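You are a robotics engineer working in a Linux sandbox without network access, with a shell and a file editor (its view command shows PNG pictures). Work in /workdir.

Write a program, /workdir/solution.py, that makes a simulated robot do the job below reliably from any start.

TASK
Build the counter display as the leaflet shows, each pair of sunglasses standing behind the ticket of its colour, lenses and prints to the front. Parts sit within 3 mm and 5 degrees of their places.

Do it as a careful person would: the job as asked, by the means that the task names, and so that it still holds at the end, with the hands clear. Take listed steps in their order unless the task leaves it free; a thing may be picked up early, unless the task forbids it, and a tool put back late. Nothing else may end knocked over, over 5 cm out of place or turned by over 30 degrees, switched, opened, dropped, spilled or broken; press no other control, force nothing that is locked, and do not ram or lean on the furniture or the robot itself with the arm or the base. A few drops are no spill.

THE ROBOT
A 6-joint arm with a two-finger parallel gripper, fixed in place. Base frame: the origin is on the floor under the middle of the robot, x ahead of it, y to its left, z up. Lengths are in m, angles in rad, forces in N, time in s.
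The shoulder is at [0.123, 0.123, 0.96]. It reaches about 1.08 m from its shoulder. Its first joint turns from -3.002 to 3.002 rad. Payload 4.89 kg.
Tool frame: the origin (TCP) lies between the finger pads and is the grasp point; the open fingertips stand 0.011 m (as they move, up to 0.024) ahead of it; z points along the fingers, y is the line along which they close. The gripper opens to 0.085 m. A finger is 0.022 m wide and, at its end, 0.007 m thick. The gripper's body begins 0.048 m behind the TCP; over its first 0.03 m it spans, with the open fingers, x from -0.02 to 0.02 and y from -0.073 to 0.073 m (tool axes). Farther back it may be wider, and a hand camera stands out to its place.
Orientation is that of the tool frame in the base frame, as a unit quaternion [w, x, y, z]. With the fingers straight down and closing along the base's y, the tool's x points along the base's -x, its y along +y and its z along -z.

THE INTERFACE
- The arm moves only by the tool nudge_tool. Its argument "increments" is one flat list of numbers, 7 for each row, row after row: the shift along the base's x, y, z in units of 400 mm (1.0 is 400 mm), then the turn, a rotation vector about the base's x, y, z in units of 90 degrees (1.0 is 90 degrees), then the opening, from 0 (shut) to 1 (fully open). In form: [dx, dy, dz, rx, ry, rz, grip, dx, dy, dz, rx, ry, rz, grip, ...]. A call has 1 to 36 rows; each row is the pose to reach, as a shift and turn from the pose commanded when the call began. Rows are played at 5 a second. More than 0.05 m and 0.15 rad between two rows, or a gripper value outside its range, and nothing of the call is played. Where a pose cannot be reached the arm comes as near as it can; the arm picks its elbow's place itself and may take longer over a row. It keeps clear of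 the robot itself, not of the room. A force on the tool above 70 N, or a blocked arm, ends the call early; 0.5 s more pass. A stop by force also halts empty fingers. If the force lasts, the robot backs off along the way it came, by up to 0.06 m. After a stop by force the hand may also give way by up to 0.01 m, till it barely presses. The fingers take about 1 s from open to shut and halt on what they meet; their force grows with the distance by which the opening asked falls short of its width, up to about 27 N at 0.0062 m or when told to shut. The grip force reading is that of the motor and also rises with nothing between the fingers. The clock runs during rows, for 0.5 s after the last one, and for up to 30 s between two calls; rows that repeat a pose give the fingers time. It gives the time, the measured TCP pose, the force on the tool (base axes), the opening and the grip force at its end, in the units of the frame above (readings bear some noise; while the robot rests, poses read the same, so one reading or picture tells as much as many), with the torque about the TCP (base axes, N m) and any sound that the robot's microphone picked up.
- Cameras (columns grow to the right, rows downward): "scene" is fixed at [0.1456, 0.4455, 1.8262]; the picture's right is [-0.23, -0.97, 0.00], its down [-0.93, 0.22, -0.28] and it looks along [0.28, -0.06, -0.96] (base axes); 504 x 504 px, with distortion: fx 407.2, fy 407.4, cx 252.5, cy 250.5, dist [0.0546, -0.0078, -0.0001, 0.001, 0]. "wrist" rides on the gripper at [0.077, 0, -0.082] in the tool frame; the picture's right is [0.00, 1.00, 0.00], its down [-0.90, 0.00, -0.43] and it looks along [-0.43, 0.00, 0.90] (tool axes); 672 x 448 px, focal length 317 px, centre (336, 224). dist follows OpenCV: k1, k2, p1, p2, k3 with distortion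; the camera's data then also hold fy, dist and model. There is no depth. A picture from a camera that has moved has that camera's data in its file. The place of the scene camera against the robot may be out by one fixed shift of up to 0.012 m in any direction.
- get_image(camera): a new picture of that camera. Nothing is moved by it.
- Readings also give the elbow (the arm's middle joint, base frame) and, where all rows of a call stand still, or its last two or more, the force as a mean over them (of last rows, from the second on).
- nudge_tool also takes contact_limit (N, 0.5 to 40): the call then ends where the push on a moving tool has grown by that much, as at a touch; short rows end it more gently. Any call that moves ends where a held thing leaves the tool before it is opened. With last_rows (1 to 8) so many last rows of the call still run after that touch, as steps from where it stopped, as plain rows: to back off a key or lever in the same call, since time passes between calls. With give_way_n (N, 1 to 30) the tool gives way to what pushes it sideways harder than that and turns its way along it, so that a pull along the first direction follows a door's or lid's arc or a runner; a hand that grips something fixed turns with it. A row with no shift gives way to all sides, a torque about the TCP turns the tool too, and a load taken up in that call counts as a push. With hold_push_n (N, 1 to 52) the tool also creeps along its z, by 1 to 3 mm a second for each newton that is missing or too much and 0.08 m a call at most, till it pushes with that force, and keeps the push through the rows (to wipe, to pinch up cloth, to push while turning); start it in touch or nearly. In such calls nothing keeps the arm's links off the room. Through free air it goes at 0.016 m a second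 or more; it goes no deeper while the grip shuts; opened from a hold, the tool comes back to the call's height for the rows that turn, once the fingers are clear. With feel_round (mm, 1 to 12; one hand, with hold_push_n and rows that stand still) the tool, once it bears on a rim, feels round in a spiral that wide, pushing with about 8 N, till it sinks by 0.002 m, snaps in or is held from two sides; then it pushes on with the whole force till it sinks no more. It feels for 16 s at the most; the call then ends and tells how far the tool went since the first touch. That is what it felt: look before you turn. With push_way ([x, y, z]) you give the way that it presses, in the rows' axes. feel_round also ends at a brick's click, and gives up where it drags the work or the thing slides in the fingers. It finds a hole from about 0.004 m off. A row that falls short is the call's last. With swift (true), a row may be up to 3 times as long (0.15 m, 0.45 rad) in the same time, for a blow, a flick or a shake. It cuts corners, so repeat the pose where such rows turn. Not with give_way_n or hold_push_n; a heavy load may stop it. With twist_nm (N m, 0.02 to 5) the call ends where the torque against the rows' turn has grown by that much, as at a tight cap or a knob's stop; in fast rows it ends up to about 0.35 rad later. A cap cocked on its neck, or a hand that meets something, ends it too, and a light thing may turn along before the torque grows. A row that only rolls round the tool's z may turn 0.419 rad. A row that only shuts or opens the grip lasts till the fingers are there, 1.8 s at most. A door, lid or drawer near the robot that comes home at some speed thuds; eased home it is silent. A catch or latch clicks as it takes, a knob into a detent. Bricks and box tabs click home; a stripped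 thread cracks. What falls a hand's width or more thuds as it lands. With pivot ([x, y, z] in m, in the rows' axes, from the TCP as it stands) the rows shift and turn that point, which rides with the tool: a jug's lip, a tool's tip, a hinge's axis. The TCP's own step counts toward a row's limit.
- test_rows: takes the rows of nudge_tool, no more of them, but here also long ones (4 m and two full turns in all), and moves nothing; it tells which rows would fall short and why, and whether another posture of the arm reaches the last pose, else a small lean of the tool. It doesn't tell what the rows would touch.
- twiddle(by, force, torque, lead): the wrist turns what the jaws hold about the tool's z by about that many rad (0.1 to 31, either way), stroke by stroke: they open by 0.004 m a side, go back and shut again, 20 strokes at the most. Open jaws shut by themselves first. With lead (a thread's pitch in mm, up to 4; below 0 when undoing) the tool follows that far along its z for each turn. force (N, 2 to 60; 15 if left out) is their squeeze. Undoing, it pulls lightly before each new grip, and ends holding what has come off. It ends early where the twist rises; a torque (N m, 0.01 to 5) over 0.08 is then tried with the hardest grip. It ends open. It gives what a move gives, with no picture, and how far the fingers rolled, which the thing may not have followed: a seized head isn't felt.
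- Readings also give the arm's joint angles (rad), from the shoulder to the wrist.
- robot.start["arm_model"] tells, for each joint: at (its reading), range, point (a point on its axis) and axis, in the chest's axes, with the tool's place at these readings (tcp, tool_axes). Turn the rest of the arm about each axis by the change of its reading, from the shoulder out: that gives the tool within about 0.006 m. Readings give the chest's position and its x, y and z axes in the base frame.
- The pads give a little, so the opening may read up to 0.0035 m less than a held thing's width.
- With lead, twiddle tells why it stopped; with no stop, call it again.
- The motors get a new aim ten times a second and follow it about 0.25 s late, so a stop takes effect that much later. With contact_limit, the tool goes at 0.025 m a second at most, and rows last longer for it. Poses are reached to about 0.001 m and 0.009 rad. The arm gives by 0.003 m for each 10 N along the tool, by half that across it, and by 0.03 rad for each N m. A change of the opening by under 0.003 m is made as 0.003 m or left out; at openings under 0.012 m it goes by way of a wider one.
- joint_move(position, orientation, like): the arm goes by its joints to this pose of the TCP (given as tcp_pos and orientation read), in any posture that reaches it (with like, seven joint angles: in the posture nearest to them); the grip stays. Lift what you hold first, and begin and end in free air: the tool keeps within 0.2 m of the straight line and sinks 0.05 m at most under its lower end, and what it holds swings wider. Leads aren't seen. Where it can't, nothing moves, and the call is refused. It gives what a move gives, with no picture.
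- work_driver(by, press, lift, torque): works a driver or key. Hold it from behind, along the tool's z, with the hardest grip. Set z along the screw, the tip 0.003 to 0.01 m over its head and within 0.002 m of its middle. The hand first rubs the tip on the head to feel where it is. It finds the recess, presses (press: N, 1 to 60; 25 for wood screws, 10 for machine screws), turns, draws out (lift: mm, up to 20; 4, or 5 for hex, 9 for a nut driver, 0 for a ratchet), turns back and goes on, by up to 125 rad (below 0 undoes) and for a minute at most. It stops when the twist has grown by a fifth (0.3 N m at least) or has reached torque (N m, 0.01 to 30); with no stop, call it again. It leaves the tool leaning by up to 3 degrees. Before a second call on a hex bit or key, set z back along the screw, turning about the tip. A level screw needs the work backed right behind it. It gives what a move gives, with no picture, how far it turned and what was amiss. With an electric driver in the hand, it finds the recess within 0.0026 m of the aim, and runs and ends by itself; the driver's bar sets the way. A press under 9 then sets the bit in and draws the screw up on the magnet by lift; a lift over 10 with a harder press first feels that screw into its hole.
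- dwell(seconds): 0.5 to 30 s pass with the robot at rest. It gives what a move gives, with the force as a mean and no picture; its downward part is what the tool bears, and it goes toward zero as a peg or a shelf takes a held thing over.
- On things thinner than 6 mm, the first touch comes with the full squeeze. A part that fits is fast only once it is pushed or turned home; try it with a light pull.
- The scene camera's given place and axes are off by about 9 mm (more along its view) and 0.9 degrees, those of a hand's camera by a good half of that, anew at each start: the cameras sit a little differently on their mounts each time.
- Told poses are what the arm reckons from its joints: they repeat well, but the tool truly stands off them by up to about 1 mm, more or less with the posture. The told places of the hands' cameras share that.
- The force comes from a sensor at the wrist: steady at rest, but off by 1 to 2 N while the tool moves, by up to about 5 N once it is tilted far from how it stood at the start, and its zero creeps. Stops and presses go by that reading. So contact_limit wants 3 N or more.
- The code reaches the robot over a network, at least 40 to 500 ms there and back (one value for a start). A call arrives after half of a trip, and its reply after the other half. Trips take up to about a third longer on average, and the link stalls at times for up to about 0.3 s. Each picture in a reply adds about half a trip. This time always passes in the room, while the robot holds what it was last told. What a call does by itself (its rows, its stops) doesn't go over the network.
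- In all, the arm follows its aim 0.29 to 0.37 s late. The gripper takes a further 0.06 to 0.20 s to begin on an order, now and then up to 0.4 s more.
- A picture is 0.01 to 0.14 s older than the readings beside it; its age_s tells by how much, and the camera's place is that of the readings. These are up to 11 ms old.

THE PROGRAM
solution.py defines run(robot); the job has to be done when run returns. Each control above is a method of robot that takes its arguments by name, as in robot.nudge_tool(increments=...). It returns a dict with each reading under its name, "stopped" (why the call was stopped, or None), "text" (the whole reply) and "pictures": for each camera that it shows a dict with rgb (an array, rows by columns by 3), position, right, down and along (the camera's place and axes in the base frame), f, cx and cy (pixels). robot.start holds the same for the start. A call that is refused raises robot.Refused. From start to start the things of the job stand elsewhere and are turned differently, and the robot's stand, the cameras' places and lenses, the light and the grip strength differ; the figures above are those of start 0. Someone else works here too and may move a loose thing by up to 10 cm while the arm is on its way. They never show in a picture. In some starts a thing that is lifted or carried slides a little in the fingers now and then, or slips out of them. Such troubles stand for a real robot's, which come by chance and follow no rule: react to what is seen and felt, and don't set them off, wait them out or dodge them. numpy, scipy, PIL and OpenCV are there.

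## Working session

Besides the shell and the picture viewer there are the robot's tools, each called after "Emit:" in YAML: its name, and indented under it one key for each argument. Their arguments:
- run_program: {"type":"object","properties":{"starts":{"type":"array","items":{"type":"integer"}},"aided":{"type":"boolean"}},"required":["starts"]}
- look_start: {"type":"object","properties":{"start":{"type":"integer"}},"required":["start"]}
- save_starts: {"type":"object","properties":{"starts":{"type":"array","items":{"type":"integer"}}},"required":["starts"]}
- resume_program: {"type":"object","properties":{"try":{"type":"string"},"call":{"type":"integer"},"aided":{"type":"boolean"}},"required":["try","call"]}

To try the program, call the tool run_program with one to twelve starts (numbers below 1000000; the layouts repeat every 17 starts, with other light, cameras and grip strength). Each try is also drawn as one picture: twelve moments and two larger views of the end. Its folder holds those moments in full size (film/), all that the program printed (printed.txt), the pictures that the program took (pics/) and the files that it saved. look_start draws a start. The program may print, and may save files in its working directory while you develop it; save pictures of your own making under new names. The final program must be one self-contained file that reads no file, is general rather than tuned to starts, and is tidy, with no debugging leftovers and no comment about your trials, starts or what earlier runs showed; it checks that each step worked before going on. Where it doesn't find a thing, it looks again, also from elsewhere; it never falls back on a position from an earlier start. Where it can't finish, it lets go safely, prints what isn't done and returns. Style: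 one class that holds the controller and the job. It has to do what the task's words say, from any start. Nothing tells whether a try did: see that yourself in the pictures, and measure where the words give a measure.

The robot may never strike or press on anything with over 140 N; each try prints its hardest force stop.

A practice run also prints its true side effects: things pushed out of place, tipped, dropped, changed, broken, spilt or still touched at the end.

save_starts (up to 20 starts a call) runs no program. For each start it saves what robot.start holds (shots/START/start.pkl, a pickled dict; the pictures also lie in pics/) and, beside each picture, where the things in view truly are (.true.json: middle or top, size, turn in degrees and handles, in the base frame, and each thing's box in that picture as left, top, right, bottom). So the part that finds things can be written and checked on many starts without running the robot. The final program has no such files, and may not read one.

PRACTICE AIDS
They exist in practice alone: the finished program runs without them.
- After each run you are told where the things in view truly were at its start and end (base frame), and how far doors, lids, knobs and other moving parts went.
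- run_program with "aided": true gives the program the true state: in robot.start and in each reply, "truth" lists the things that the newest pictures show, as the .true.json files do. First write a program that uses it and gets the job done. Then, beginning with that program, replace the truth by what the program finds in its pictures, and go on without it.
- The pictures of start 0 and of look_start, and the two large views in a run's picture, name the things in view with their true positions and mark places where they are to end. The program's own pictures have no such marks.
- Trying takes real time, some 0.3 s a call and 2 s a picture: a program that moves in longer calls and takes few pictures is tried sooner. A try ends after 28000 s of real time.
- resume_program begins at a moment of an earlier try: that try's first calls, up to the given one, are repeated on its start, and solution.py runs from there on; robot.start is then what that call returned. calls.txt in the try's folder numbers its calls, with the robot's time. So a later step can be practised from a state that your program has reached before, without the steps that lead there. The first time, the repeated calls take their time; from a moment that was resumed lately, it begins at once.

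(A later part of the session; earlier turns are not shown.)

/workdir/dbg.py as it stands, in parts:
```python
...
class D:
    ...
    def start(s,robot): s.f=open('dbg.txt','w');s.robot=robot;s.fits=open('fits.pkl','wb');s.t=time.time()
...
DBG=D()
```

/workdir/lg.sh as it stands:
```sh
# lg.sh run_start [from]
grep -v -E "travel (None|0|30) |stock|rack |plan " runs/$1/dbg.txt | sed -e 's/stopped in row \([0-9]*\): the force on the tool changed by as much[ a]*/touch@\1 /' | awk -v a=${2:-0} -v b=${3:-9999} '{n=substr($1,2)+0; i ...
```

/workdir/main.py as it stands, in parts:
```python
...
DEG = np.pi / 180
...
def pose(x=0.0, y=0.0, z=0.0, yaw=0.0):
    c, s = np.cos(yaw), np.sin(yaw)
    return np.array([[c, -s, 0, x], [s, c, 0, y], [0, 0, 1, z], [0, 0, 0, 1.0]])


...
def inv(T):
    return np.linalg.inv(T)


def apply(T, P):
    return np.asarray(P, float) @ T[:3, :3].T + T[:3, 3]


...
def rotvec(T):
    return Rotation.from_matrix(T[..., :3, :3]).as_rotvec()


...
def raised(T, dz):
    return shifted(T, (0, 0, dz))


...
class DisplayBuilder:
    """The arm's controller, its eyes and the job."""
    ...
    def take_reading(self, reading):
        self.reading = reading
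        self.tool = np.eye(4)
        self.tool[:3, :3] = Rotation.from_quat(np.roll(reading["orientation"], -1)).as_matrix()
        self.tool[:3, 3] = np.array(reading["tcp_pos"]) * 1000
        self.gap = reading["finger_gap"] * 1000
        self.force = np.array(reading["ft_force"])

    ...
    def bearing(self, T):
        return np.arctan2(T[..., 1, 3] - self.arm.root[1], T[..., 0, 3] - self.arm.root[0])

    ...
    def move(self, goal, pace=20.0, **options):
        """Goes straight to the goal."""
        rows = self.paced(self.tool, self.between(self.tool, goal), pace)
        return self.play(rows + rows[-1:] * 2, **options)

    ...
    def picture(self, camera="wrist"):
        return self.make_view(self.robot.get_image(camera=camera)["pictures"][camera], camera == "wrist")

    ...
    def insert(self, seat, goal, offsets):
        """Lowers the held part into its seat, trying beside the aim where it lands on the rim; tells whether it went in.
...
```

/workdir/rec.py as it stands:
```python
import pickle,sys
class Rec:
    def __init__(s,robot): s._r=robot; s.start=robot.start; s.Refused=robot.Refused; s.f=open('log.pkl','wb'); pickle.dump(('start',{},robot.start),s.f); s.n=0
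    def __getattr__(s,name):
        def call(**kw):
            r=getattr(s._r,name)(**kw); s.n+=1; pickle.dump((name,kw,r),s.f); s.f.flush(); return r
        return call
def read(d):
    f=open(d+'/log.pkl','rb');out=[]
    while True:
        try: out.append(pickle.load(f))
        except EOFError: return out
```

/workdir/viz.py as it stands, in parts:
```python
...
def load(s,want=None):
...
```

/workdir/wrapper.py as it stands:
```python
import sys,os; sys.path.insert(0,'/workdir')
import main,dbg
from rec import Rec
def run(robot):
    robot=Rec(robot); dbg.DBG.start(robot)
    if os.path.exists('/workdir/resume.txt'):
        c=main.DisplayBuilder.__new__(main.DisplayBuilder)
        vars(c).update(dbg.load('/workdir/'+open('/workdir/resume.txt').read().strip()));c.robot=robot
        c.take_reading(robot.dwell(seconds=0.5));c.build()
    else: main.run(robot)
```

```bash
cd /workdir && sed -n 300,600p part3.py; cat exp1.py
```

```text
            raise Setback(f"the {part.form.name} is no longer where it was")
        part.T = seen.T
        T = part.T @ grasp.G
        self.move(self.within_reach(raised(T, above - 14)), 8.0)
        if not self.move(T, 4.0, contact_limit=8) and apart(self.tool, T) > 2:
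            self.move(self.within_reach(raised(T, above)))
            raise Setback(f"the fingers met something on their way round the {part.form.name}")
        self.set_opening(0)
        DBG("gripped", self.gap, grasp.width, self.force, (inv(T) @ self.tool)[:3, 3])
        if not grasp.width - 5 < self.gap < grasp.width + 3 or self.gap < 0.6 * grasp.width - 1:
            self.set_opening(grasp.opening)
            self.move(self.within_reach(raised(T, above)))
            raise Setback(f"the fingers missed the {part.form.name}")
        self.held, self.grip, part.width = part, inv(grasp.G), grasp.width
        self.grip[:3, 3] -= (inv(T) @ self.tool)[:3, 3] * (1, 0, 1)
        part.anchor = self.grip
        self.fit_held(self.picture())
        up = part.T[:3, 2] if part.on else np.array([0, 0, 1.0])
        part.on = None
        self.move(shifted(self.tool, up * grasp.lift), 6.0)
        self.fit_held(self.picture())

    @staticmethod
    def headroom(part, T, opening):
        """How far the tool has to rise from T for its fingertips to pass the part's top."""
        return apply(part.T, part.form.P)[:, 2].max() - apply(T, [(x, 0, fingertip(opening)) for x in (-11, 11)])[:, 2].min()

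    def fit_held(self, view):
        """Measures how the part sits in the fingers, where it may have slid down or swung; tells how far it went."""
        part, form = self.held, self.held.form
        before, anchor = self.tool @ self.grip, self.tool @ part.anchor
        pads = self.tool @ pose(z=fingertip(part.width) - 9)
        pads = pads @ turn("y", np.arctan2(-pads[2, 0], -pads[2, 2]))
        points = apply(inv(pads) @ anchor, form.P)
        step = 1 / np.linalg.norm(points[:, ::2], axis=1).max()
        probes = [(0, 0, 3, 0, 0, 0), (0, 0, 0, 0, 3 * step, 0)]

        def settle(T):
            seen = self.fit(form, T, [view], (0.7, 0.5, 1.0, 0.003, 0.015, 0.003), (), pads, False)
            change = inv(pads) @ seen.T @ inv(anchor) @ pads
            seen.change = np.r_[change[:3, 3], rotvec(change)]
            seen.worth = (self.search(form, seen.T, [view], (0,) * 6, (1,) * 6, (), pads, probes)[1]
                          - 0.01 * abs(seen.change[0]) - 0.17 * abs(seen.change[4]))
            return seen

        seen = settle(anchor)
        if form is MIRROR:
            seen = self.fit(form, anchor, [view], (0.3, 0.5, 0.1, 0.003, 0.001, 0.003), (), pads, False)
            DBG("held mirror", seen.good, seen.x[:3], np.degrees(seen.x[3:]))
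        else:
            middle = apply(inv(pads) @ anchor, form.boxes[0].mean(0))
            hanging = np.clip(-np.arctan2(middle[0], max(middle[2], 8)), -0.7, 0.7)
            slides = np.arange(-6, min(20, self.headroom(part, self.tool, part.width)), 6)
            swings = 0.15 * np.arange(round(min(hanging, 0) / 0.15) - 1, round(max(hanging, 0) / 0.15) + 2)
            moved = max((settle(self.search(form, pads @ twist((0, 0, slide, 0, swing, 0)) @ inv(pads) @ anchor, [view],
                                            (2, 0, 3, 0, 0.075, 0), (1, 1, 1, 1, 1.2 * step, 1), (), pads, probes)[0])
                         for slide in slides for swing in swings), key=lambda t: t.worth)
            slid = moved.worth > seen.worth + 0.1 and self.convincing(form, moved)
            DBG("held", form.name, *[(t.worth, t.good, t.count, t.change[:3], np.degrees(t.change[4])) for t in (seen, moved)], "SLID" * int(slid))
            if slid:
                seen, part.anchor = moved, inv(self.tool) @ moved.T
        DBG.fit(self, form, seen, [view], ())
        if self.convincing(form, seen):
            self.grip = inv(self.tool) @ seen.T
        part.T = self.tool @ self.grip
        return np.linalg.norm(apply(part.T, form.P) - apply(before, form.P), axis=1).max()

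    def measure_seat(self, seat, view):
        """The pose that a part takes in its seat, from what the picture shows of the base and of the parts beneath."""
        seen = self.fit(BASE, self.base.T, [view], (1.5, 1.5, 0.5, 0, 0, 0.004), self.around(self.base))
        DBG("base", seen.good, seen.count, seen.x[:3], np.degrees(seen.x[5]))
        if self.convincing(BASE, seen):
            self.shift(self.base, seen.T)
        elif seen.count >= 40:
            return None
        goal = self.base.T @ seat.at
        offsets = []
        for below in (s for s in seat.on if s.form is not MIRROR):
            part = below.part
            if part.form is CRADLE:
                seen = self.fit(CRADLE, part.T, [view], (0.7, 0.7, 0.4, 0.002, 0.002, 0.015), self.around(part))
            else:
                seen = self.fit(part.form, part.T, [view], (0.7, 0.7, 0.3, 0.01, 0.01, 0.015), self.around(part))
            DBG("carrier", part.form.name, seen.good, seen.count, (inv(self.base.T @ below.at) @ seen.T)[:3, 3], np.degrees(rotvec(inv(self.base.T @ below.at) @ seen.T)))
            if self.convincing(part.form, seen):
                part.T = seen.T
            if part.form is CRADLE:
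                goal = part.T @ inv(below.at) @ seat.at
                goal = pose(*goal[:3, 3], yaw_of(goal))
            else:
                top = (0, 0, part.form.size[2])
                offsets.append(apply(part.T, top) - apply(self.base.T @ below.at, top))
        if offsets:
            goal = shifted(goal, np.mean(offsets, axis=0) * (1, 1, 0))
        if seat.mouth:
            T = self.search(seat.mouth, goal, [view], (1.5, 1.5, 0, 0, 0, 0), (0.5, 0.5, 1, 1, 1, 1), [self.held])[0]
            seen = self.fit(seat.mouth, T, [view], (1, 1, 0, 0, 0, 0.006), [self.held])
            DBG("mouth", seen.good, seen.count, (inv(goal) @ seen.T)[:3, 3], np.degrees(seen.x[5]))
            if seen.count >= 30 and seen.good > 0.6:
                goal = seen.T
        return goal

    def insert(self, seat, goal, offsets):
        """Lowers the held part into its seat, trying beside the aim where it lands on the rim; tells whether it went in.

        A ticket is only set down, as a push would tip its cradle.
        """
        home = goal @ inv(self.grip)
        floor, limit = {TICKET: (0.5, 4), GLASSES: (-3, 4)}.get(seat.form, (-6, 8))
        for offset in offsets:
            aim = shifted(home, goal[:3, :2] @ offset)
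            self.move(raised(aim, seat.depth + 3), 4.0)
            self.move(raised(aim, seat.depth + 1.5), 4.0, contact_limit=limit)
            heights = np.r_[np.arange(seat.depth + 1, max(seat.depth - 12, 8), -1.2), np.arange(seat.depth - 12, 8, -4),
                            np.arange(floor, min(8, seat.depth + 1), 1.0)[::-1], floor]
            self.play([raised(aim, h) for h in heights], contact_limit=limit)
            left = self.tool[2, 3] - home[2, 3]
            DBG("insert", offset, left, self.force, (inv(goal) @ self.tool @ self.grip)[:3, 3])
            if left < (25 if seat.form is MIRROR else 0.35 * seat.depth + 0.5):
                return True
            self.move(raised(self.tool, seat.depth + 3 - left), 4.0)
        return False

    def hover(self, goal, height, extra):
        """The tool's pose that holds the part so high over a goal, and up to so much higher as the arm reaches."""
        poses = np.array([raised(goal @ inv(self.grip), height + more) for more in np.linspace(extra, 0, 10)])
        return poses[np.argmax(np.r_[self.reaches(poses[:-1], 2), True])]

    def regrip(self, grasp):
        """Stands the held plate on the base, and takes a new hold on it with the fingers loosely round it."""
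        part = self.held
        rest = self.base.T @ REST @ grasp.rest
        self.travel(self.hover(rest, 8, 22))
        self.fit_held(self.picture())
        self.move(self.hover(rest, 8, 0), 5.0)
        self.move(raised(rest @ inv(self.grip), -8), 1.5, contact_limit=4)
        DBG("rested", self.force, (inv(rest) @ self.tool @ self.grip)[:3, 3])
        self.held = None
        self.set_opening(part.width + 7)
        self.move(rest @ grasp.G, 4.0, contact_limit=8)
        self.set_opening(0)
        self.held, self.grip = part, inv(self.tool) @ rest
        part.anchor = self.grip
        self.move(raised(self.tool, 25), 6.0)
        self.fit_held(self.picture())

    def place(self, seat, grasp):
        """Carries the held part to its seat, puts it in and lets go."""
        part = self.held
        for offsets in AIMS:
            self.travel(self.hover(self.base.T @ pose(0, -seat.aside) @ seat.at @ grasp.turn, seat.depth + 8, 0 if seat.aside > 20 else 16))
            view = self.picture()
            if self.fit_held(view) > 3 or not seat.aside:
                self.move(self.hover(self.base.T @ pose(0, -seat.aside) @ seat.at @ grasp.turn, seat.depth + 8, 0), 5.0)
                view = self.picture()
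                self.fit_held(view)
            goal = self.measure_seat(seat, view)
            if goal is None:
                self.sight(self.base)
                continue
            if seat.aside:
                self.move(self.hover(goal @ grasp.turn, seat.depth + 8, 0), 10.0)
                self.fit_held(self.picture())
            if self.insert(seat, goal @ grasp.turn, offsets):
                break
            self.move(raised(self.tool, 5), 4.0)
        else:
            raise Setback(f"the {seat.form.name} did not go into its seat")
        self.fit_held(self.picture())
        part.T, part.on, part.slot, self.held = self.tool @ self.grip @ inv(grasp.turn), self.base, seat.at, None
        self.set_opening(max(part.width + 7, 13))
        self.move(self.within_reach(raised(self.tool, self.headroom(part, self.tool, self.opening) + 18)), 8.0)
        lean = 0.003 if part.form in (CRADLE, HEADER, GLASSES) else 0.01
        seen = self.fit(part.form, goal, [self.picture()], (1.5, 1.5, 0.7, lean, lean, 0.02), self.around(part))
        DBG("placed", part.form.name, seen.good, seen.count, (inv(self.base.T @ seat.at) @ seen.T)[:3, 3], np.degrees(rotvec(inv(self.base.T @ seat.at) @ seen.T)))
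        part.T, seat.part = seen.T if self.convincing(part.form, seen) else goal, part

    def draw_near(self, thing, distance):
        """Draws the base or a cradle toward the robot, with the fingertips behind the base or in the cradle's recess."""
        side = np.sign(thing.T[:2, 1] @ (self.arm.root[:2] - thing.T[:2, 3]))
        start, others = thing.T, [t for t in self.things if t is not thing]
        wall, top, depth = (-95 * side, 22, 12) if thing is self.base else (6 + 16.5 * side, 22, 4.5)
        for tilt, flip in itertools.product((10, 20, 30, 40, 50), (1, -1)):
            hook = pose(0, wall - side * (depth * np.tan(tilt * DEG) + 4), top - depth, flip * side * 90 * DEG)
            T = start @ hook @ turn("y", flip * tilt * DEG) @ DOWN @ pose(11 * flip, 0, -fingertip(60))
            way = np.array([raised(T, 35), raised(T, 15)] + [shifted(T, start[:3, 1] * side * d) for d in np.linspace(0, distance + 4, 8)])
            self.grip = inv(T) @ start
            if self.reaches(way, 3).all() and self.clearance(way, 60, others, None if thing is self.base else thing).min() > 3:
                break
        else:
            raise Setback(f"the {thing.form.name} cannot be drawn within reach")
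        DBG("draw", distance, tilt, flip)
        self.travel(way[0], 60.0)
        seen = self.fit(thing.form, start, [self.picture()], (2, 2, 0.3, 0, 0, 0.02), self.around(thing))
        if not self.convincing(thing.form, seen):
            raise Setback(f"the {thing.form.name} is no longer where it was")
        way = seen.T @ inv(start) @ way
        self.move(way[2], 3.0, contact_limit=5)
        self.move(way[-1], 4.0, contact_limit=25)
        DBG("drawn", self.force, (inv(way[-1]) @ self.tool)[:3, 3])
        self.shift(thing, seen.T @ pose(0, side * distance))
        self.move(shifted(self.tool, start[:3, 1] * side * -3), 3.0)
        self.move(self.within_reach(raised(self.tool, 45)), 8.0)

    def bring_base_within_reach(self):
        """Draws the base nearer, by less than 5 cm, where the arm cannot lift a part over its seat."""
        origin = self.base.T
        for _ in range(3):
            spare = min(self.posture(np.array([raised(self.base.T @ seat.at @ G, seat.depth + 8) for cost, G, _ in
                                               self.grasps(seat.form) if cost < 4])).spare.max() for seat in self.seats[:4])
            distance = min(14 - 1.1 * spare, 46 - apart(origin, self.base.T))
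            DBG("spare", spare)
            if spare > 8 or distance < 3:
                return
            self.draw_near(self.base, distance)
            self.sight(self.base)

    def bring_cradle_within_reach(self, part, seat):
        side = np.sign(part.T[:2, 1] @ (self.arm.root[:2] - part.T[:2, 3]))
        start = part.T
        for distance in range(15, 200, 15):
            part.T = start @ pose(0, side * distance)
            if self.plan_grasp(part, seat):
                break
        part.T = start
        self.draw_near(part, distance + 8)

    def fill(self, seat):
        """Brings a part of the right kind to a seat."""
        parts = [t for t in self.things if t.form is seat.form and t.colour == seat.colour and all(s.part is not t for s in self.seats)]
        part = min(parts, key=lambda t: self.radius(t.T))
        DBG("=====", seat.form.name, seat.colour, seat.at[:3, 3])
        DBG.state(self)
        if part.astray:
            self.move(self.within_reach(raised(self.tool, 30)))
            self.picture()
            self.look(part.T[:3, 3] * (1, 1, 0) + (0, 0, self.table), 330)
            self.picture("scene")
            raise GeneratorExit
        view = self.sight(part)
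        if part.form.lettering:
            self.read_front(part)
        grasp = self.plan_grasp(part, seat)
        if grasp is None and part.form is CRADLE:
            self.bring_cradle_within_reach(part, seat)
            view = self.sight(part)
            grasp = self.plan_grasp(part, seat)
        if grasp is None and part.form is MIRROR:
            rest = Record(at=REST, on=[], depth=0)
            grasp = self.plan_grasp(part, rest)
            if grasp:
                self.pick(part, grasp, view)
                part.T = self.base.T @ REST @ grasp.turn
                final = self.plan_grasp(part, seat, grasp.G[:3, 1])
                final.rest = grasp.turn
                self.regrip(final)
                self.place(seat, final)
                return
        if grasp is None:
            raise Setback(f"no grasp was found for the {part.form.name}")
        self.pick(part, grasp, view)
        self.place(seat, grasp)

    def inspect(self):
        for swing in (-45, 45):
            self.look(apply(self.base.T, (0, 0, 80)), 330, self.heading + swing * DEG, 45 * DEG)

    def build(self):
        try:
            if not self.seats:
                self.take_stock()
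                DBG.state(self)
            if not self.seats[0].part:
                self.bring_base_within_reach()
            for seat in self.seats:
                for attempt in range(3):
                    try:
                        if not seat.part:
                            self.fill(seat)
                        break
                    except Setback as setback:
                        DBG("SETBACK", setback)
                        if self.held or attempt == 2:
                            raise
            DBG.state(self)
            self.inspect()
        except Setback as setback:
            print("Not done:", setback)
        except GeneratorExit:
            print("astray")


def run(robot):
    DisplayBuilder(robot).build()
import sys,os; sys.path.insert(0,'/workdir')
import main,dbg,numpy as np
from main import *
from rec import Rec
def run(robot):
    robot=Rec(robot); dbg.DBG.start(robot);D=dbg.DBG
    c=DisplayBuilder.__new__(DisplayBuilder);vars(c).update(dbg.load('/workdir/runs/012_start36/state86.pkl'));c.robot=robot
    c.take_reading(robot.dwell(seconds=0.5));c.opening=0;c.picture();T0=c.tool.copy();B=c.base.T
    for dx,dy in [(0,3),(0,-3.5),(-6,0),(-8,0),(-10,0)]:
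        A=shifted(T0,B[:3,:2]@(dx,dy));c.move(raised(A,1),3);c.move(A,3);f0=np.array(c.reading['mean force']);row=[]
        for k in range(1,9):
            c.play([raised(A,-.9*k)]*4);f=np.array(c.reading['mean force'])-f0;p=B[:3,:3].T@(c.tool-T0)[:3,3]
            if f[2]>1.8: break
        D('probe',dx,dy,'at',p,'F',B[:3,:3].T@f,'M',B[:3,:3].T@np.array(c.reading['torque']),np.degrees(B[:3,:3].T@rotvec(c.tool@inv(T0))))
        c.picture();c.move(raised(c.tool,1-p[2]),3)
```

View /workdir/start0/pics/000_scene.png

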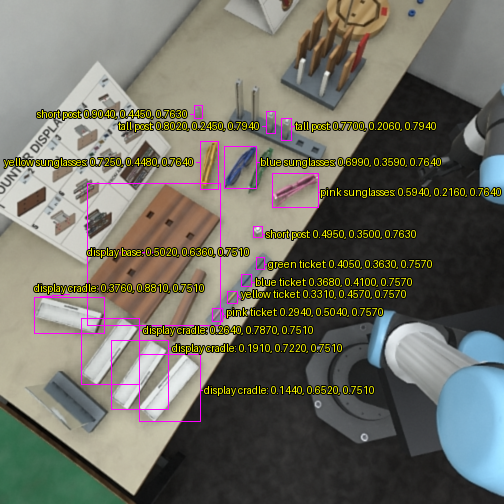

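```bash
cd /workdir && cat viz.py q1.py rec.py truth.py; ls runs; ls runs/012_start42 | head -30; sh lg.sh 012_start42 | tail -120
```

```text
import sys,pickle,glob,numpy as np,cv2
import main,rec
from main import *
from dev import stack
np.set_printoptions(suppress=True,precision=2,linewidth=200)
FORMS={f.name:f for f in vars(main).values() if isinstance(f,Record) and hasattr(f,'P')}
class R: pass
def rundir(s): return s if '/' in str(s) else sorted(glob.glob('runs/*_start%s'%s))[-1]
def load(s,want=None):
    d=rundir(s);L=rec.read(d);r=R();r.start=L[0][2];c=DisplayBuilder(r);V={}
    for n,(name,kw,res) in enumerate(L[1:],1):
        if name=='get_image':
            if want is None or n in want:
                cam=kw['camera'];V[n]=c.make_view(res['pictures'][cam],cam=='wrist');V[n].n=n
        elif 'tcp_pos' in res: c.take_reading(res)
    F=[];f=open(d+'/fits.pkl','rb')
    try:
        while True: F.append(pickle.load(f))
    except EOFError: pass
    c.eye=F[-1]['eye'];c.table=740.
    try: c.cast=pickle.load(open(d+'/state.pkl','rb'))['cast']
    except Exception: pass
    return c,V,F,L
def overlay(c,v,items,s=2,crop=None):
    im=cv2.resize(np.clip(v.rgb[...,::-1]*min(2,215/np.percentile(v.rgb,97)),0,255).astype(np.uint8),None,fx=s,fy=s,interpolation=cv2.INTER_CUBIC);U=[np.zeros((0,2))]
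    for k,(m,T,others) in enumerate(items):
        uv=c.visible(v,m,T,others).uv
        U.append(uv)
        for p in uv: cv2.circle(im,tuple(np.clip(np.round(((p+.5)*s-.5)*16),-99999,99999).astype(int)),12,[(0,0,255),(0,255,0),(255,0,255),(255,255,0)][k%4],-1,cv2.LINE_AA,4)
    U=np.vstack(U)
    if crop is not None and len(U):
        a=(np.maximum(U.min(0)-crop,0)*s).astype(int);b=((U.max(0)+crop)*s).astype(int);im=im[a[1]:b[1],a[0]:b[0]]
    im=np.ascontiguousarray(im[::-1,::-1]);cv2.putText(im,str(v.n),(3,14),0,.5,(0,255,255));return im
def items(F,n,only=None):
    return [(f.get('mouth') or FORMS[f['form']],f['T'],[Record(form=FORMS[a],T=T) for a,T in f['others']]) for f in F if f['n']==n and f['views'][-1]==n and (only is None or only in f['form'])]
if __name__=='__main__':
    # viz.py start scale percol n n n ...   (n:form crops to that form; n: draws nothing)
    s,per=float(sys.argv[2]),int(sys.argv[3]);specs=[a.split(':') for a in sys.argv[4:]]
    c,V,F,L=load(sys.argv[1],{int(a[0]) for a in specs})
    ims=[overlay(c,V[int(a[0])],items(F,int(a[0]),(a[1] or '-') if len(a)>1 else None),s,25 if len(a)>1 else None) for a in specs]
    stack([ims[i:i+per] for i in range(0,len(ims),per)],'v/a.png')
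from viz import *
import dbg
def restore(path):
    c=DisplayBuilder.__new__(DisplayBuilder);vars(c).update(dbg.load(path));return c
if __name__=='__main__':
    c=restore('runs/010_start36/state95.pkl');part=[t for t in c.things if t.form is MIRROR][0];seat=c.seats[2]
    print(c.radius(part.T),part.T)
    for cost,G,w in c.grasps(MIRROR)[:40]:
        goal=c.base.T@seat.at
        print('%.1f'%cost,G[:3,3],'%.0f'%np.degrees(np.arccos(-G[2,2])),[ (round(float(c.posture(T).spare)),round(float(c.posture(T).roll),1)) for T in (part.T@G,raised(part.T@G,48),raised(goal@G,158),raised(goal@pose(yaw=np.pi)@G,158))],
          c.approach_cost(part.T@G,w+14,part,[part.on],48),[c.approach_cost(goal@pose(yaw=y)@G,w+7,part,[c.base],158) for y in (0,np.pi)])
import pickle,sys
class Rec:
    def __init__(s,robot): s._r=robot; s.start=robot.start; s.Refused=robot.Refused; s.f=open('log.pkl','wb'); pickle.dump(('start',{},robot.start),s.f); s.n=0
    def __getattr__(s,name):
        def call(**kw):
            r=getattr(s._r,name)(**kw); s.n+=1; pickle.dump((name,kw,r),s.f); s.f.flush(); return r
        return call
def read(d):
    f=open(d+'/log.pkl','rb');out=[]
    while True:
        try: out.append(pickle.load(f))
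        except EOFError: return out
import json,glob,numpy as np
from main import *
def truth(s):
    out=[]
    for f in sorted(glob.glob('shots/%d/pics/*.true.json'%(s%17))):
        for t in json.load(open(f))['things']:
            c=np.array(t['centre'])*1000
            if any(n==t['name'] and np.linalg.norm(T[:2,3]-c[:2])<3 for n,T in out): continue
            out.append((t['name'],pose(c[0],c[1],t['foot_top_z'][0]*1000,t['yaw']*DEG)))
    return out
import rec
def truth_run(d):
    out=[]
    for name,kw,res in rec.read(d):
        tr=res.get('truth') or []
        if isinstance(tr,dict): tr=tr.get('things',[])
        for t in tr:
            c=np.array(t['centre'])*1000
            if any(n==t['name'] and np.linalg.norm(T[:2,3]-c[:2])<4 for n,T,_ in out): continue
            out.append((t['name'],pose(c[0],c[1],t['foot_top_z'][0]*1000,t['yaw']*DEG),t))
    return out
002_start1
003_start1
004_start1
005_start0
005_start1
005_start11
005_start2
005_start3
005_start4
006_start17
006_start18
006_start19
006_start20
006_start21
006_start22
006_start23
006_start24
006_start25
007_start23
008_start23
009_start23
010_start36
010_start40
011_start36
011_start40
011_start41
011_start42
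012_start36
012_start40
012_start41
012_start42
013_start36
014_start36
calls.txt
dbg.txt
film
film.png
fits.pkl
log.pkl
pics
printed.txt
solution.py
state.pkl
state100.pkl
state123.pkl
state144.pkl
state165.pkl
state186.pkl
state232.pkl
state253.pkl
state257.pkl
state35.pkl
state56.pkl
state77.pkl
#158 base 0.95 154 [-0.08 0.18 -0.08] 0.06
#161   move touch@22 [0.15 0.29 6.44] gap 16.0 F [0.80 -0.20 0.80] ()
#161 insert (0 0) 0.44 [0.80 -0.20 0.80] [-0.61 -0.18 0.45]
#162 held tall post (0.48 0.79 185 [0.63 -0.00 -0.34] 0.05) (0.54 0.79 179 [0.87 -0.13 -2.25] -4.93) 
#165 placed tall post 0.96 228 [0.06 -0.84 0.31] [0.06 -0.09 -0.46]
#165 ===== short post None [-85.0 -56.0 6.00]
#167 grasp short post (5.77 [0.00 0.00 45.4] 0.00 38.0)
#169 pregrasp 0.93 179 [-0.31 0.04 -0.03] [-0.00 -0.00 -0.47]
#172 gripped 16.0 16.0 [0.50 0.10 -0.10] [0.38 -0.23 0.07]
#173 held short post (0.47 0.91 93 [0.08 0.01 0.28] 0.47) (0.47 0.95 92 [-1.26 0.10 1.57] -1.92) 
#175 held short post (0.48 0.86 93 [0.01 -0.01 0.14] -0.14) (0.50 0.93 91 [-0.68 0.07 0.62] -1.45) 
#177 held short post (0.76 0.99 91 [-0.26 0.03 0.22] -1.23) (0.75 0.98 91 [-0.07 0.01 -0.09] -1.76) 
#179 held short post (0.74 0.96 92 [-0.32 0.04 0.38] -1.20) (0.73 0.97 91 [-0.16 0.02 0.15] -1.84) 
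#179 base 0.89 178 [0.36 -0.01 0.13] -0.03
#182   move touch@22 [-0.02 0.49 6.03] gap 16.0 F [0.60 0.40 0.50] ()
#182 insert (0 0) 0.03 [0.60 0.40 0.50] [0.31 0.14 0.03]
#183 held short post (0.58 0.69 93 [0.04 0.00 0.31] 0.06) (0.59 0.85 82 [-0.25 -0.15 -2.39] -11.4) 
#186 placed short post 0.94 127 [-0.10 -0.94 0.18] [-0.06 -0.03 -0.19]
#186 ===== short post None [85.0 -56.0 6.00]
#188 grasp short post (6.97 [0.00 0.00 45.4] 0.00 38.0)
#190 pregrasp 0.80 178 [0.30 0.37 -0.03] [0.00 0.00 -1.60]
#193 gripped 16.0 16.0 [0.70 0.60 -0.40] [0.03 0.01 -0.22]
#194 held short post (0.43 0.81 93 [-0.13 0.03 -0.10] -0.09) (0.47 0.83 96 [-1.48 0.15 2.68] -0.30) 
#196 held short post (0.42 0.81 93 [-0.06 0.06 -0.24] -0.20) (0.45 0.85 95 [-1.54 0.16 2.81] -0.39) 
#198 held short post (0.57 0.82 94 [-0.03 0.00 -0.16] 0.32) (0.67 0.97 94 [1.03 -0.05 -0.77] -1.68) SLID
#200 held short post (0.70 0.97 94 [-0.26 0.03 0.47] 0.38) (0.70 0.97 94 [-0.26 0.03 0.47] 0.38) 
#200 base 0.89 127 [-0.71 0.25 0.03] 0.03
#203   move touch@7 [0.27 -0.34 20.7] gap 16.0 F [0.60 0.80 0.00] ()
#203 insert (0 0) 14.7 [0.60 0.80 0.00] [0.49 0.04 14.7]
#207 held short post (0.67 1.00 94 [-0.25 0.02 0.50] 0.47) (0.67 1.00 94 [-0.25 0.02 0.50] 0.47) 
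#209 held short post (0.71 0.97 94 [-0.23 0.01 0.42] 0.43) (0.71 0.97 94 [-0.23 0.01 0.42] 0.43) 
#209 base 0.91 139 [-0.05 0.00 -0.25] 0.00
#212   move touch@8 [-0.30 0.10 21.0] gap 16.0 F [0.80 0.10 0.00] ()
#212 insert (0 0) 15.0 [0.80 0.10 0.00] [-0.14 -0.05 15.0]
#216   move touch@8 [-0.33 0.26 21.2] gap 16.0 F [0.50 0.70 0.40] ()
#216 insert (1.20 0) 15.2 [0.50 0.70 0.40] [0.85 0.09 15.2]
#220   move touch@8 [0.83 0.04 21.2] gap 16.0 F [1.10 0.00 0.20] ()
#220 insert (-1.20 0) 15.2 [1.10 0.00 0.20] [-0.50 0.25 15.2]
#224   move touch@7 [-0.66 -0.63 21.5] gap 16.0 F [0.20 0.20 -0.40] ()
#224 insert (0 1.20) 15.5 [0.20 0.20 -0.40] [-0.08 0.31 15.5]
#228   move touch@21 [0.25 0.63 7.61] gap 16.0 F [0.80 0.60 0.50] ()
#228 insert (0 -1.20) 1.61 [0.80 0.60 0.50] [-0.12 -0.45 1.61]
#229 held short post (0.58 0.73 96 [-0.18 0.00 0.51] 0.79) (0.58 0.73 96 [-0.18 0.00 0.51] 0.79) 
#232 placed short post 0.94 127 [0.15 -0.77 0.04] [0.15 -0.29 0.19]
#232 ===== cradle None [-85.0 -62.0 42.0]
#234 grasp cradle (9.12 [0.00 0.00 24.9] 0.00 73.0)
#236 pregrasp 0.92 557 [-0.02 -0.04 0.06] [-0.00 -0.00 0.12]
#239 gripped 50.8 51.0 [0.70 0.50 -0.30] [0.36 -0.06 -0.34]
#240 held cradle (0.64 0.84 490 [0.24 -0.00 0.03] -0.42) (0.66 0.70 463 [0.16 0.09 -0.58] -1.23) 
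#242 held cradle (0.61 0.84 490 [0.22 0.00 0.03] -0.44) (0.63 0.75 465 [0.13 0.05 -0.45] -1.14) 
#244 held cradle (0.65 0.89 491 [0.25 -0.02 0.02] -0.42) (0.65 0.89 491 [0.25 -0.02 0.02] -0.42) 
#244 base 0.95 38 [0.45 -0.11 -0.01] -0.00
#244 carrier short post 0.87 118 [-0.12 -0.64 0.15] [-0.05 0.05 -0.36]
#246 held cradle (0.66 0.92 490 [0.26 -0.02 0.01] -0.39) (0.66 0.92 490 [0.26 -0.02 0.01] -0.39) 
#249   move touch@17 [0.15 0.96 6.15] gap 50.8 F [0.80 0.40 0.60] ()
#249 insert (0 0) 0.15 [0.80 0.40 0.60] [-0.43 0.88 0.15]
#250 held cradle (0.67 0.92 490 [0.26 -0.02 0.00] -0.37) (0.68 0.91 467 [0.24 -0.03 -0.07] -0.56) 
#253 placed cradle 0.88 556 [0.21 0.19 -0.25] [0.06 0.05 0.37]
#253 ===== cradle None [85.0 -62.0 42.0]
#255 grasp cradle (7.60 [0.00 0.00 24.9] 0.00 73.0)
#257 pregrasp 0.06 556 [0.15 0.23 0.01] [0.00 -0.00 -0.62]
#257 SETBACK the cradle is no longer where it was
#257 ===== cradle None [85.0 -62.0 42.0]
#259 moved? cradle None 0.11 530 (54.3)
#259 grasp cradle (12.3 [0.00 0.00 24.9] 0.00 65.0)
#261 pregrasp 0.67 557 [0.04 0.21 -0.32] [0.00 -0.00 0.06]
#264 gripped 50.8 51.0 [1.00 0.80 -0.20] [-0.16 -0.38 -0.23]
#265 held cradle (0.51 0.71 493 [0.15 0.07 -0.10] -0.03) (0.53 0.58 464 [1.87 0.19 -1.03] -1.50) 
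#267 held cradle (0.53 0.71 491 [0.14 0.08 -0.11] -0.09) (0.53 0.78 490 [2.04 0.09 -0.05] 0.01) 
#269 held cradle (0.49 0.71 493 [0.67 0.05 -0.12] -0.04) (0.52 0.73 492 [2.77 0.02 -0.25] 0.35) 
#269 base 0.91 32 [-0.87 -0.06 0.01] -0.05
#269 carrier short post 0.82 118 [0.33 -0.61 0.05] [0.03 -0.13 0.40]
#271 held cradle (0.52 0.74 492 [0.62 0.05 -0.09] -0.04) (0.54 0.78 490 [2.21 0.05 -0.11] -0.06) 
#274   move touch@7 [0.47 0.31 15.7] gap 50.8 F [0.90 0.10 0.60] ()
#274 insert (0 0) 9.65 [0.90 0.10 0.60] [0.18 0.46 9.65]
#278 held cradle (0.52 0.68 491 [0.24 0.05 -0.13] -0.13) (0.51 0.72 493 [2.53 0.03 -0.19] 0.41) 
#278 base 0.82 22 [-0.12 0.20 0.05] -0.04
#278 carrier short post 0.86 118 [0.37 -0.54 0.01] [-0.03 -0.07 0.65]
#280 held cradle (0.49 0.72 493 [-0.07 0.05 -0.12] -0.07) (0.51 0.82 492 [2.59 -0.39 2.77] -0.01) 
#283   move touch@7 [0.00 0.61 15.5] gap 50.8 F [0.50 -0.20 0.70] ()
#283 insert (0 0) 9.53 [0.50 -0.20 0.70] [-0.34 0.46 9.53]
#287   move touch@7 [-0.03 0.17 15.5] gap 50.8 F [0.50 0.30 0.70] ()
#287 insert (1.20 0) 9.53 [0.50 0.30 0.70] [1.12 0.10 9.53]
#291   move touch@8 [0.73 -0.05 15.5] gap 50.8 F [0.50 0.40 0.20] ()
#291 insert (-1.20 0) 9.53 [0.50 0.40 0.20] [-0.56 0.41 9.53]
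#295   move touch@8 [0.14 0.68 15.4] gap 50.8 F [0.30 0.10 0.30] ()
#295 insert (0 1.20) 9.43 [0.30 0.10 0.30] [-0.18 1.84 9.43]
#299   move touch@7 [1.06 -0.06 15.3] gap 50.8 F [0.40 0.50 0.60] ()
#299 insert (0 -1.20) 9.33 [0.40 0.50 0.60] [1.00 -0.56 9.33]
#303 held cradle (0.50 0.70 493 [0.76 0.06 -0.04] 0.24) (0.53 0.73 489 [2.49 0.05 -0.17] -0.24) 
#303 base 0.74 19 [0.06 -0.03 0.03] 0.01
#303 carrier short post 0.82 118 [0.62 -0.27 0.00] [-0.18 0.02 0.49]
#305 held cradle (0.48 0.73 491 [0.18 0.03 -0.10] -0.03) (0.51 0.60 464 [2.25 0.15 -1.12] -1.68) 
#308   move touch@8 [0.81 0.06 15.4] gap 50.8 F [0.50 0.30 1.10] ()
#308 insert (0 0) 9.41 [0.50 0.30 1.10] [0.51 0.55 9.41]
#312   move touch@8 [0.65 0.08 15.3] gap 50.8 F [0.30 0.10 0.80] ()
#312 insert (2.40 0) 9.31 [0.30 0.10 0.80] [2.76 0.52 9.31]
#316   move touch@7 [0.07 -0.06 15.2] gap 50.8 F [-0.20 -0.20 0.80] ()
#316 insert (-2.40 0) 9.21 [-0.20 -0.20 0.80] [-2.36 0.21 9.21]
#320   move touch@8 [-0.11 0.20 15.5] gap 50.8 F [0.20 0.80 0.80] ()
#320 insert (0 2.40) 9.51 [0.20 0.80 0.80] [-0.25 2.50 9.51]
#324   move touch@8 [0.83 -0.49 15.2] gap 50.8 F [0.80 0.80 0.50] ()
#324 insert (0 -2.40) 9.21 [0.80 0.80 0.50] [0.95 -2.17 9.21]
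#328 held cradle (0.49 0.69 493 [0.20 0.06 -0.08] 0.01) (0.51 0.83 493 [2.57 -0.37 2.81] 0.05) 
#328 base 0.00 19 [0.16 -0.08 0.01] 0.00
#328 carrier short post 0.22 118 [0.86 -0.34 0.01] [-0.15 0.15 0.42]
#330 held cradle (0.51 0.73 492 [0.62 0.05 -0.09] -0.02) (0.51 0.82 493 [2.57 -0.38 2.81] 0.04) 
#333   move touch@8 [-0.03 0.63 15.1] gap 50.8 F [0.30 0.20 0.80] ()
#333 insert (1.50 1.50) 9.11 [0.30 0.20 0.80] [1.03 2.14 9.11]
#337   move touch@7 [0.19 0.05 15.1] gap 50.8 F [0.40 0.30 0.60] ()
#337 insert (-1.50 -1.50) 9.11 [0.40 0.30 0.60] [-1.21 -1.03 9.10]
#341   move touch@8 [0.17 -0.05 15.2] gap 50.8 F [0.30 0.20 0.50] ()
#341 insert (1.50 -1.50) 9.21 [0.30 0.20 0.50] [1.64 -1.29 9.21]
#345   move touch@8 [0.59 0.23 15.3] gap 50.8 F [0.30 0.70 0.70] ()
#345 insert (-1.50 1.50) 9.31 [0.30 0.70 0.70] [-1.17 2.21 9.31]
#349   move touch@8 [0.70 -0.48 15.2] gap 50.8 F [0.20 0.50 0.80] ()
#349 insert (3.60 0) 9.21 [0.20 0.50 0.80] [4.42 0.20 9.21]
#353   move touch@8 [0.17 0.06 15.3] gap 50.8 F [0.20 -0.10 0.50] ()
#353 insert (-3.60 0) 9.31 [0.20 -0.10 0.50] [-3.49 0.30 9.31]
#355 SETBACK the cradle did not go into its seat
```

```bash
cd /workdir && cat > solution.py <<'EOF'
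import sys,os; sys.path.insert(0,'/workdir')
import main,dbg,numpy as np
from main import *
from rec import Rec
def run(robot):
    robot=Rec(robot); dbg.DBG.start(robot);D=dbg.DBG
    c=DisplayBuilder.__new__(DisplayBuilder);vars(c).update(dbg.load('/workdir/runs/012_start42/state232.pkl'));c.robot=robot
    c.take_reading(robot.dwell(seconds=0.5));c.move(raised(c.tool,60));c.picture();T0=c.tool.copy()
    R=pose(yaw=c.bearing(T0))[:3,:3];tot=np.zeros(3)
    def step(d,n=3,hold=2):
        nonlocal tot
        d=R@np.array(d,float);rows=[]
        for k in list(range(1,n+1))+[n]*hold: rows+=list(d*k/n/400)+[0,0,0,c.opening/85]
        c.take_reading(robot.nudge_tool(increments=rows));tot+=d;c.picture()
        D('cmd',R.T@d,'err',R.T@(c.tool[:3,3]-T0[:3,3]-tot),'rot',1000*R.T@rotvec(c.tool@inv(T0)))
    for d in [(0,0,0),(0,0,-8),(0,0,-8),(0,0,16),(0,0,-8),(0,.3,0),(0,.3,0),(0,.3,0),(0,.3,0),(0,3,0),(0,-.5,0),(0,-.5,0),(0,-3,0),(0,0,0),(.3,0,0),(.3,0,0),(.3,0,0),(3,0,0),(-.5,0,0),(-.5,0,0),(-3,0,0),(0,0,-4),(0,0,-4),(0,0,-4)]: step(d)
    step((0,0,0),hold=20)
EOF
python3 - <<'EOF'
import rec
L=rec.read('runs/012_start42')
print(L[161][2]['text'][:1500])
print(L[161][2].keys())
EOF
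```

```text
time_s: 346.1
tcp_pos: [0.5785, 0.5669, 0.8362]
orientation: [0.059, -0.425, 0.903, 0.031]
ft_force: [0.8, -0.2, 0.8]
torque: [0.09, 0.01, 0.04]
finger_gap: 0.016
gripper_force: 36.4
joint angles: [0.642, 0.756, 0.0, 1.368, 2.251, 1.532, -0.236]
elbow: [0.289, 0.18, 1.269]
joints allow a turn about the tool's z of: [3.142, -2.793]
chest position: [-0.0, 0.0002, 0.96]
chest axes: [[1.0, 0.0, 0.0], [0.0, 1.0, 0.0], [0.0, 0.0, 1.0]]
stopped in row 22: the force on the tool changed by as much as was asked; the commanded pose now lies on the row's line, as far along as the tool got
dict_keys(['stopped', 'text', 'time_s', 'tcp_pos', 'orientation', 'ft_force', 'torque', 'finger_gap', 'gripper_force', 'joint angles', 'elbow', "joints allow a turn about the tool's z of", 'chest position', 'chest axes', 'stopped in row 22', 'truth', 'pictures'])
```

Emit:
resume_program:
  try: "012_start42"
  call: 232

```text
start 42: the program ran to its end; ended at 535 s after 53 calls; force stops 0; side effects: none; picture: runs/015_start42/film.png
truly, at the start (base frame, m): display base middle [0.503, 0.61, 0.751], turned -39.0 degrees; short post middle [0.642, 0.199, 0.763], turned -84.0 degrees; display cradle middle [0.158, 0.661, 0.751], turned -49.0 degrees; blue ticket middle [0.372, 0.398, 0.757], turned -47.0 degrees; blue sunglasses middle [0.706, 0.374, 0.764], turned -48.0 degrees; short post middle [0.507, 0.401, 0.763], turned -69.0 degrees; display cradle middle [0.211, 0.731, 0.751], turned -49.0 degrees; yellow ticket middle [0.332, 0.442, 0.757], turned -47.0 degrees; yellow sunglasses middle [0.823, 0.453, 0.764], turned -40.0 degrees; tall post middle [0.843, 0.233, 0.794], turned -40.0 degrees; display cradle middle [0.28, 0.806, 0.751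], turned -44.0 degrees; pink ticket middle [0.291, 0.486, 0.757], turned -47.0 degrees; pink sunglasses middle [0.559, 0.267, 0.764], turned 160.0 degrees; tall post middle [0.875, 0.271, 0.794], turned -40.0 degrees; display cradle middle [0.392, 0.893, 0.751], turned 74.0 degrees; green ticket middle [0.413, 0.353, 0.757], turned -47.0 degrees
truly, at the end (base frame, m): display base middle [0.503, 0.61, 0.751], turned -39.0 degrees; short post middle [0.533, 0.513, 0.769], turned -129.0 degrees; display cradle middle [0.158, 0.661, 0.751], turned -49.0 degrees; blue ticket middle [0.372, 0.398, 0.757], turned -47.0 degrees; blue sunglasses middle [0.706, 0.374, 0.764], turned -48.0 degrees; short post middle [0.402, 0.62, 0.769], turned -40.0 degrees; display cradle middle [0.211, 0.731, 0.751], turned -49.0 degrees; yellow ticket middle [0.332, 0.442, 0.757], turned -47.0 degrees; yellow sunglasses middle [0.823, 0.453, 0.764], turned -40.0 degrees; tall post middle [0.447, 0.676, 0.794], turned -39.0 degrees; display cradle middle [0.28, 0.806, 0.751], turned -44.0 degrees; pink ticket middle [0.291, 0.486, 0.757], turned -47.0 degrees; pink sunglasses middle [0.559, 0.267, 0.764], turned 160.0 degrees; tall post middle [0.579, 0.569, 0.794], turned 50.0 degrees; display cradle middle [0.392, 0.893, 0.751], turned 74.0 degrees; green ticket middle [0.413, 0.353, 0.757], turned -47.0 degrees
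```

```bash
cd /workdir && cp wrapper.py solution.py; cat runs/015_start42/dbg.txt | cut -c1-110
python3 - <<'EOF'
import rec,numpy as np
from main import *
np.set_printoptions(suppress=True,precision=2,linewidth=200)
for d in ['011_start40','011_start41','011_start42','012_start40','012_start41','012_start42']:
    L=rec.read('runs/'+d);last={}
    for n,(a,k,r) in enumerate(L):
        tr=r.get('truth') or []
        if isinstance(tr,dict): tr=tr['things']
        if tr and any('base' in t['name'] for t in tr): best=tr
    b=[t for t in best if 'base' in t['name']][0];B=pose(*np.array(b['centre'])*1000,b['yaw']*DEG)
    print(d,b['yaw'],[(t['name'][-6:],tuple(apply(inv(B),np.array(t['centre'])*1000).round(1)),t.get('tilt')) for t in best if t['centre'][2]>.766 and np.abs(apply(inv(B),np.array(t['centre'])*1000)[:2]).max()<100])
EOF
```

```text
#5 cmd [0.00 0.00 0.00] err [0.07 0.07 0.00] rot [-0.10 -0.09 0.02]
#7 cmd [0.00 0.00 -8.00] err [0.42 -0.02 0.20] rot [-0.47 -0.41 0.13]
#9 cmd [0.00 0.00 -8.00] err [0.28 -0.01 0.00] rot [-0.16 -0.10 0.24]
#11 cmd [0.00 0.00 16.0] err [0.15 0.14 0.40] rot [-0.27 -0.22 0.02]
#13 cmd [0.00 0.00 -8.00] err [0.50 0.19 0.20] rot [-0.03 -0.46 -0.10]
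#15 cmd [-0.00 0.30 0.00] err [0.50 -0.11 0.20] rot [-0.03 -0.46 -0.10]
#17 cmd [-0.00 0.30 0.00] err [0.50 -0.41 0.20] rot [-0.06 -0.49 -0.12]
#19 cmd [-0.00 0.30 0.00] err [0.50 -0.71 0.20] rot [-0.06 -0.49 -0.12]
#21 cmd [-0.00 0.30 0.00] err [0.46 -0.23 0.30] rot [-0.46 -0.17 0.21]
#23 cmd [-0.00 3.00 0.00] err [0.53 0.10 0.20] rot [-0.04 -0.45 0.19]
#25 cmd [-0.00 -0.50 0.00] err [0.48 -0.53 0.20] rot [-0.24 -0.29 -0.03]
#27 cmd [-0.00 -0.50 0.00] err [0.41 0.04 0.20] rot [-0.21 -0.32 -0.02]
#29 cmd [0.00 -3.00 0.00] err [0.42 -0.22 0.20] rot [-0.30 0.03 -0.05]
#31 cmd [0.00 0.00 0.00] err [0.42 -0.22 0.20] rot [-0.28 0.01 -0.08]
#33 cmd [0.30 0.00 0.00] err [0.06 -0.14 0.20] rot [-0.30 0.03 -0.05]
#35 cmd [0.30 0.00 0.00] err [-0.18 -0.22 0.20] rot [-0.30 0.03 -0.05]
#37 cmd [0.30 0.00 0.00] err [0.45 -0.18 0.20] rot [-0.27 -0.27 0.17]
#39 cmd [3.00 0.00 0.00] err [0.70 -0.17 0.40] rot [-0.08 -0.19 -0.08]
#41 cmd [-0.50 -0.00 0.00] err [0.07 -0.13 0.20] rot [-0.55 -0.39 -0.06]
#43 cmd [-0.50 -0.00 0.00] err [0.57 -0.13 0.20] rot [-0.52 -0.31 -0.05]
#45 cmd [-3.00 -0.00 0.00] err [0.67 -0.08 0.50] rot [-0.18 -0.13 0.00]
#47 cmd [0.00 0.00 -4.00] err [0.67 -0.22 0.30] rot [-0.47 -0.25 0.10]
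#49 cmd [0.00 0.00 -4.00] err [0.81 -0.09 0.20] rot [-0.55 -0.34 0.24]
#51 cmd [0.00 0.00 -4.00] err [0.74 -0.01 0.30] rot [-0.34 -0.29 -0.02]
#53 cmd [0.00 0.00 0.00] err [0.74 -0.01 0.30] rot [-0.36 -0.28 0.01]
011_start40 -45.0 []
011_start41 -44.0 []
011_start42 -39.0 []
012_start40 -45.0 [('t post', (np.float64(85.6), np.float64(-55.9), np.float64(18.0)), 0), ('cradle', (np.float64(-84.1), np.float64(-61.5), np.float64(42.0)), 1), ('ticket', (np.float64(-86.3), np.float64(-83.4), np.float64(68.0)), 12), ('t post', (np.float64(-84.1), np.float64(-55.9), np.float64(18.0)), 0), ('cradle', (np.float64(85.6), np.float64(-61.5), np.float64(42.0)), 0), ('l post', (np.float64(-84.9), np.float64(15.6), np.float64(43.0)), 0), ('cradle', (np.float64(-84.9), np.float64(9.9), np.float64(92.0)), 0), ('l post', (np.float64(85.6), np.float64(16.3), np.float64(43.0)), 0), ('cradle', (np.float64(85.6), np.float64(10.6), np.float64(92.0)), 0)]
012_start41 -44.0 [('t post', (np.float64(86.7), np.float64(-55.3), np.float64(18.0)), 0), ('cradle', (np.float64(-83.8), np.float64(-62.9), np.float64(42.0)), 0), ('ticket', (np.float64(-84.2), np.float64(-82.7), np.float64(58.0)), 0), ('t post', (np.float64(-84.4), np.float64(-56.5), np.float64(18.0)), 0), ('cradle', (np.float64(86.6), np.float64(-60.9), np.float64(42.0)), 0), ('ticket', (np.float64(85.6), np.float64(-80.0), np.float64(68.0)), 15), ('l post', (np.float64(-84.6), np.float64(15.6), np.float64(43.0)), 0), ('cradle', (np.float64(-84.7), np.float64(10.0), np.float64(92.0)), 0), ('l post', (np.float64(85.2), np.float64(16.9), np.float64(43.0)), 0), ('cradle', (np.float64(85.8), np.float64(10.5), np.float64(92.0)), 0)]
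012_start42 -40.0 [('t post', (np.float64(85.2), np.float64(-56.4), np.float64(18.0)), 0), ('cradle', (np.float64(-85.6), np.float64(-61.4), np.float64(42.0)), 0), ('t post', (np.float64(-85.1), np.float64(-55.7), np.float64(18.0)), 0), ('cradle', (np.float64(78.6), np.float64(-82.8), np.float64(60.0)), 0), ('l post', (np.float64(-84.4), np.float64(16.6), np.float64(43.0)), 0), ('l post', (np.float64(86.5), np.float64(15.1), np.float64(43.0)), 0)]
```

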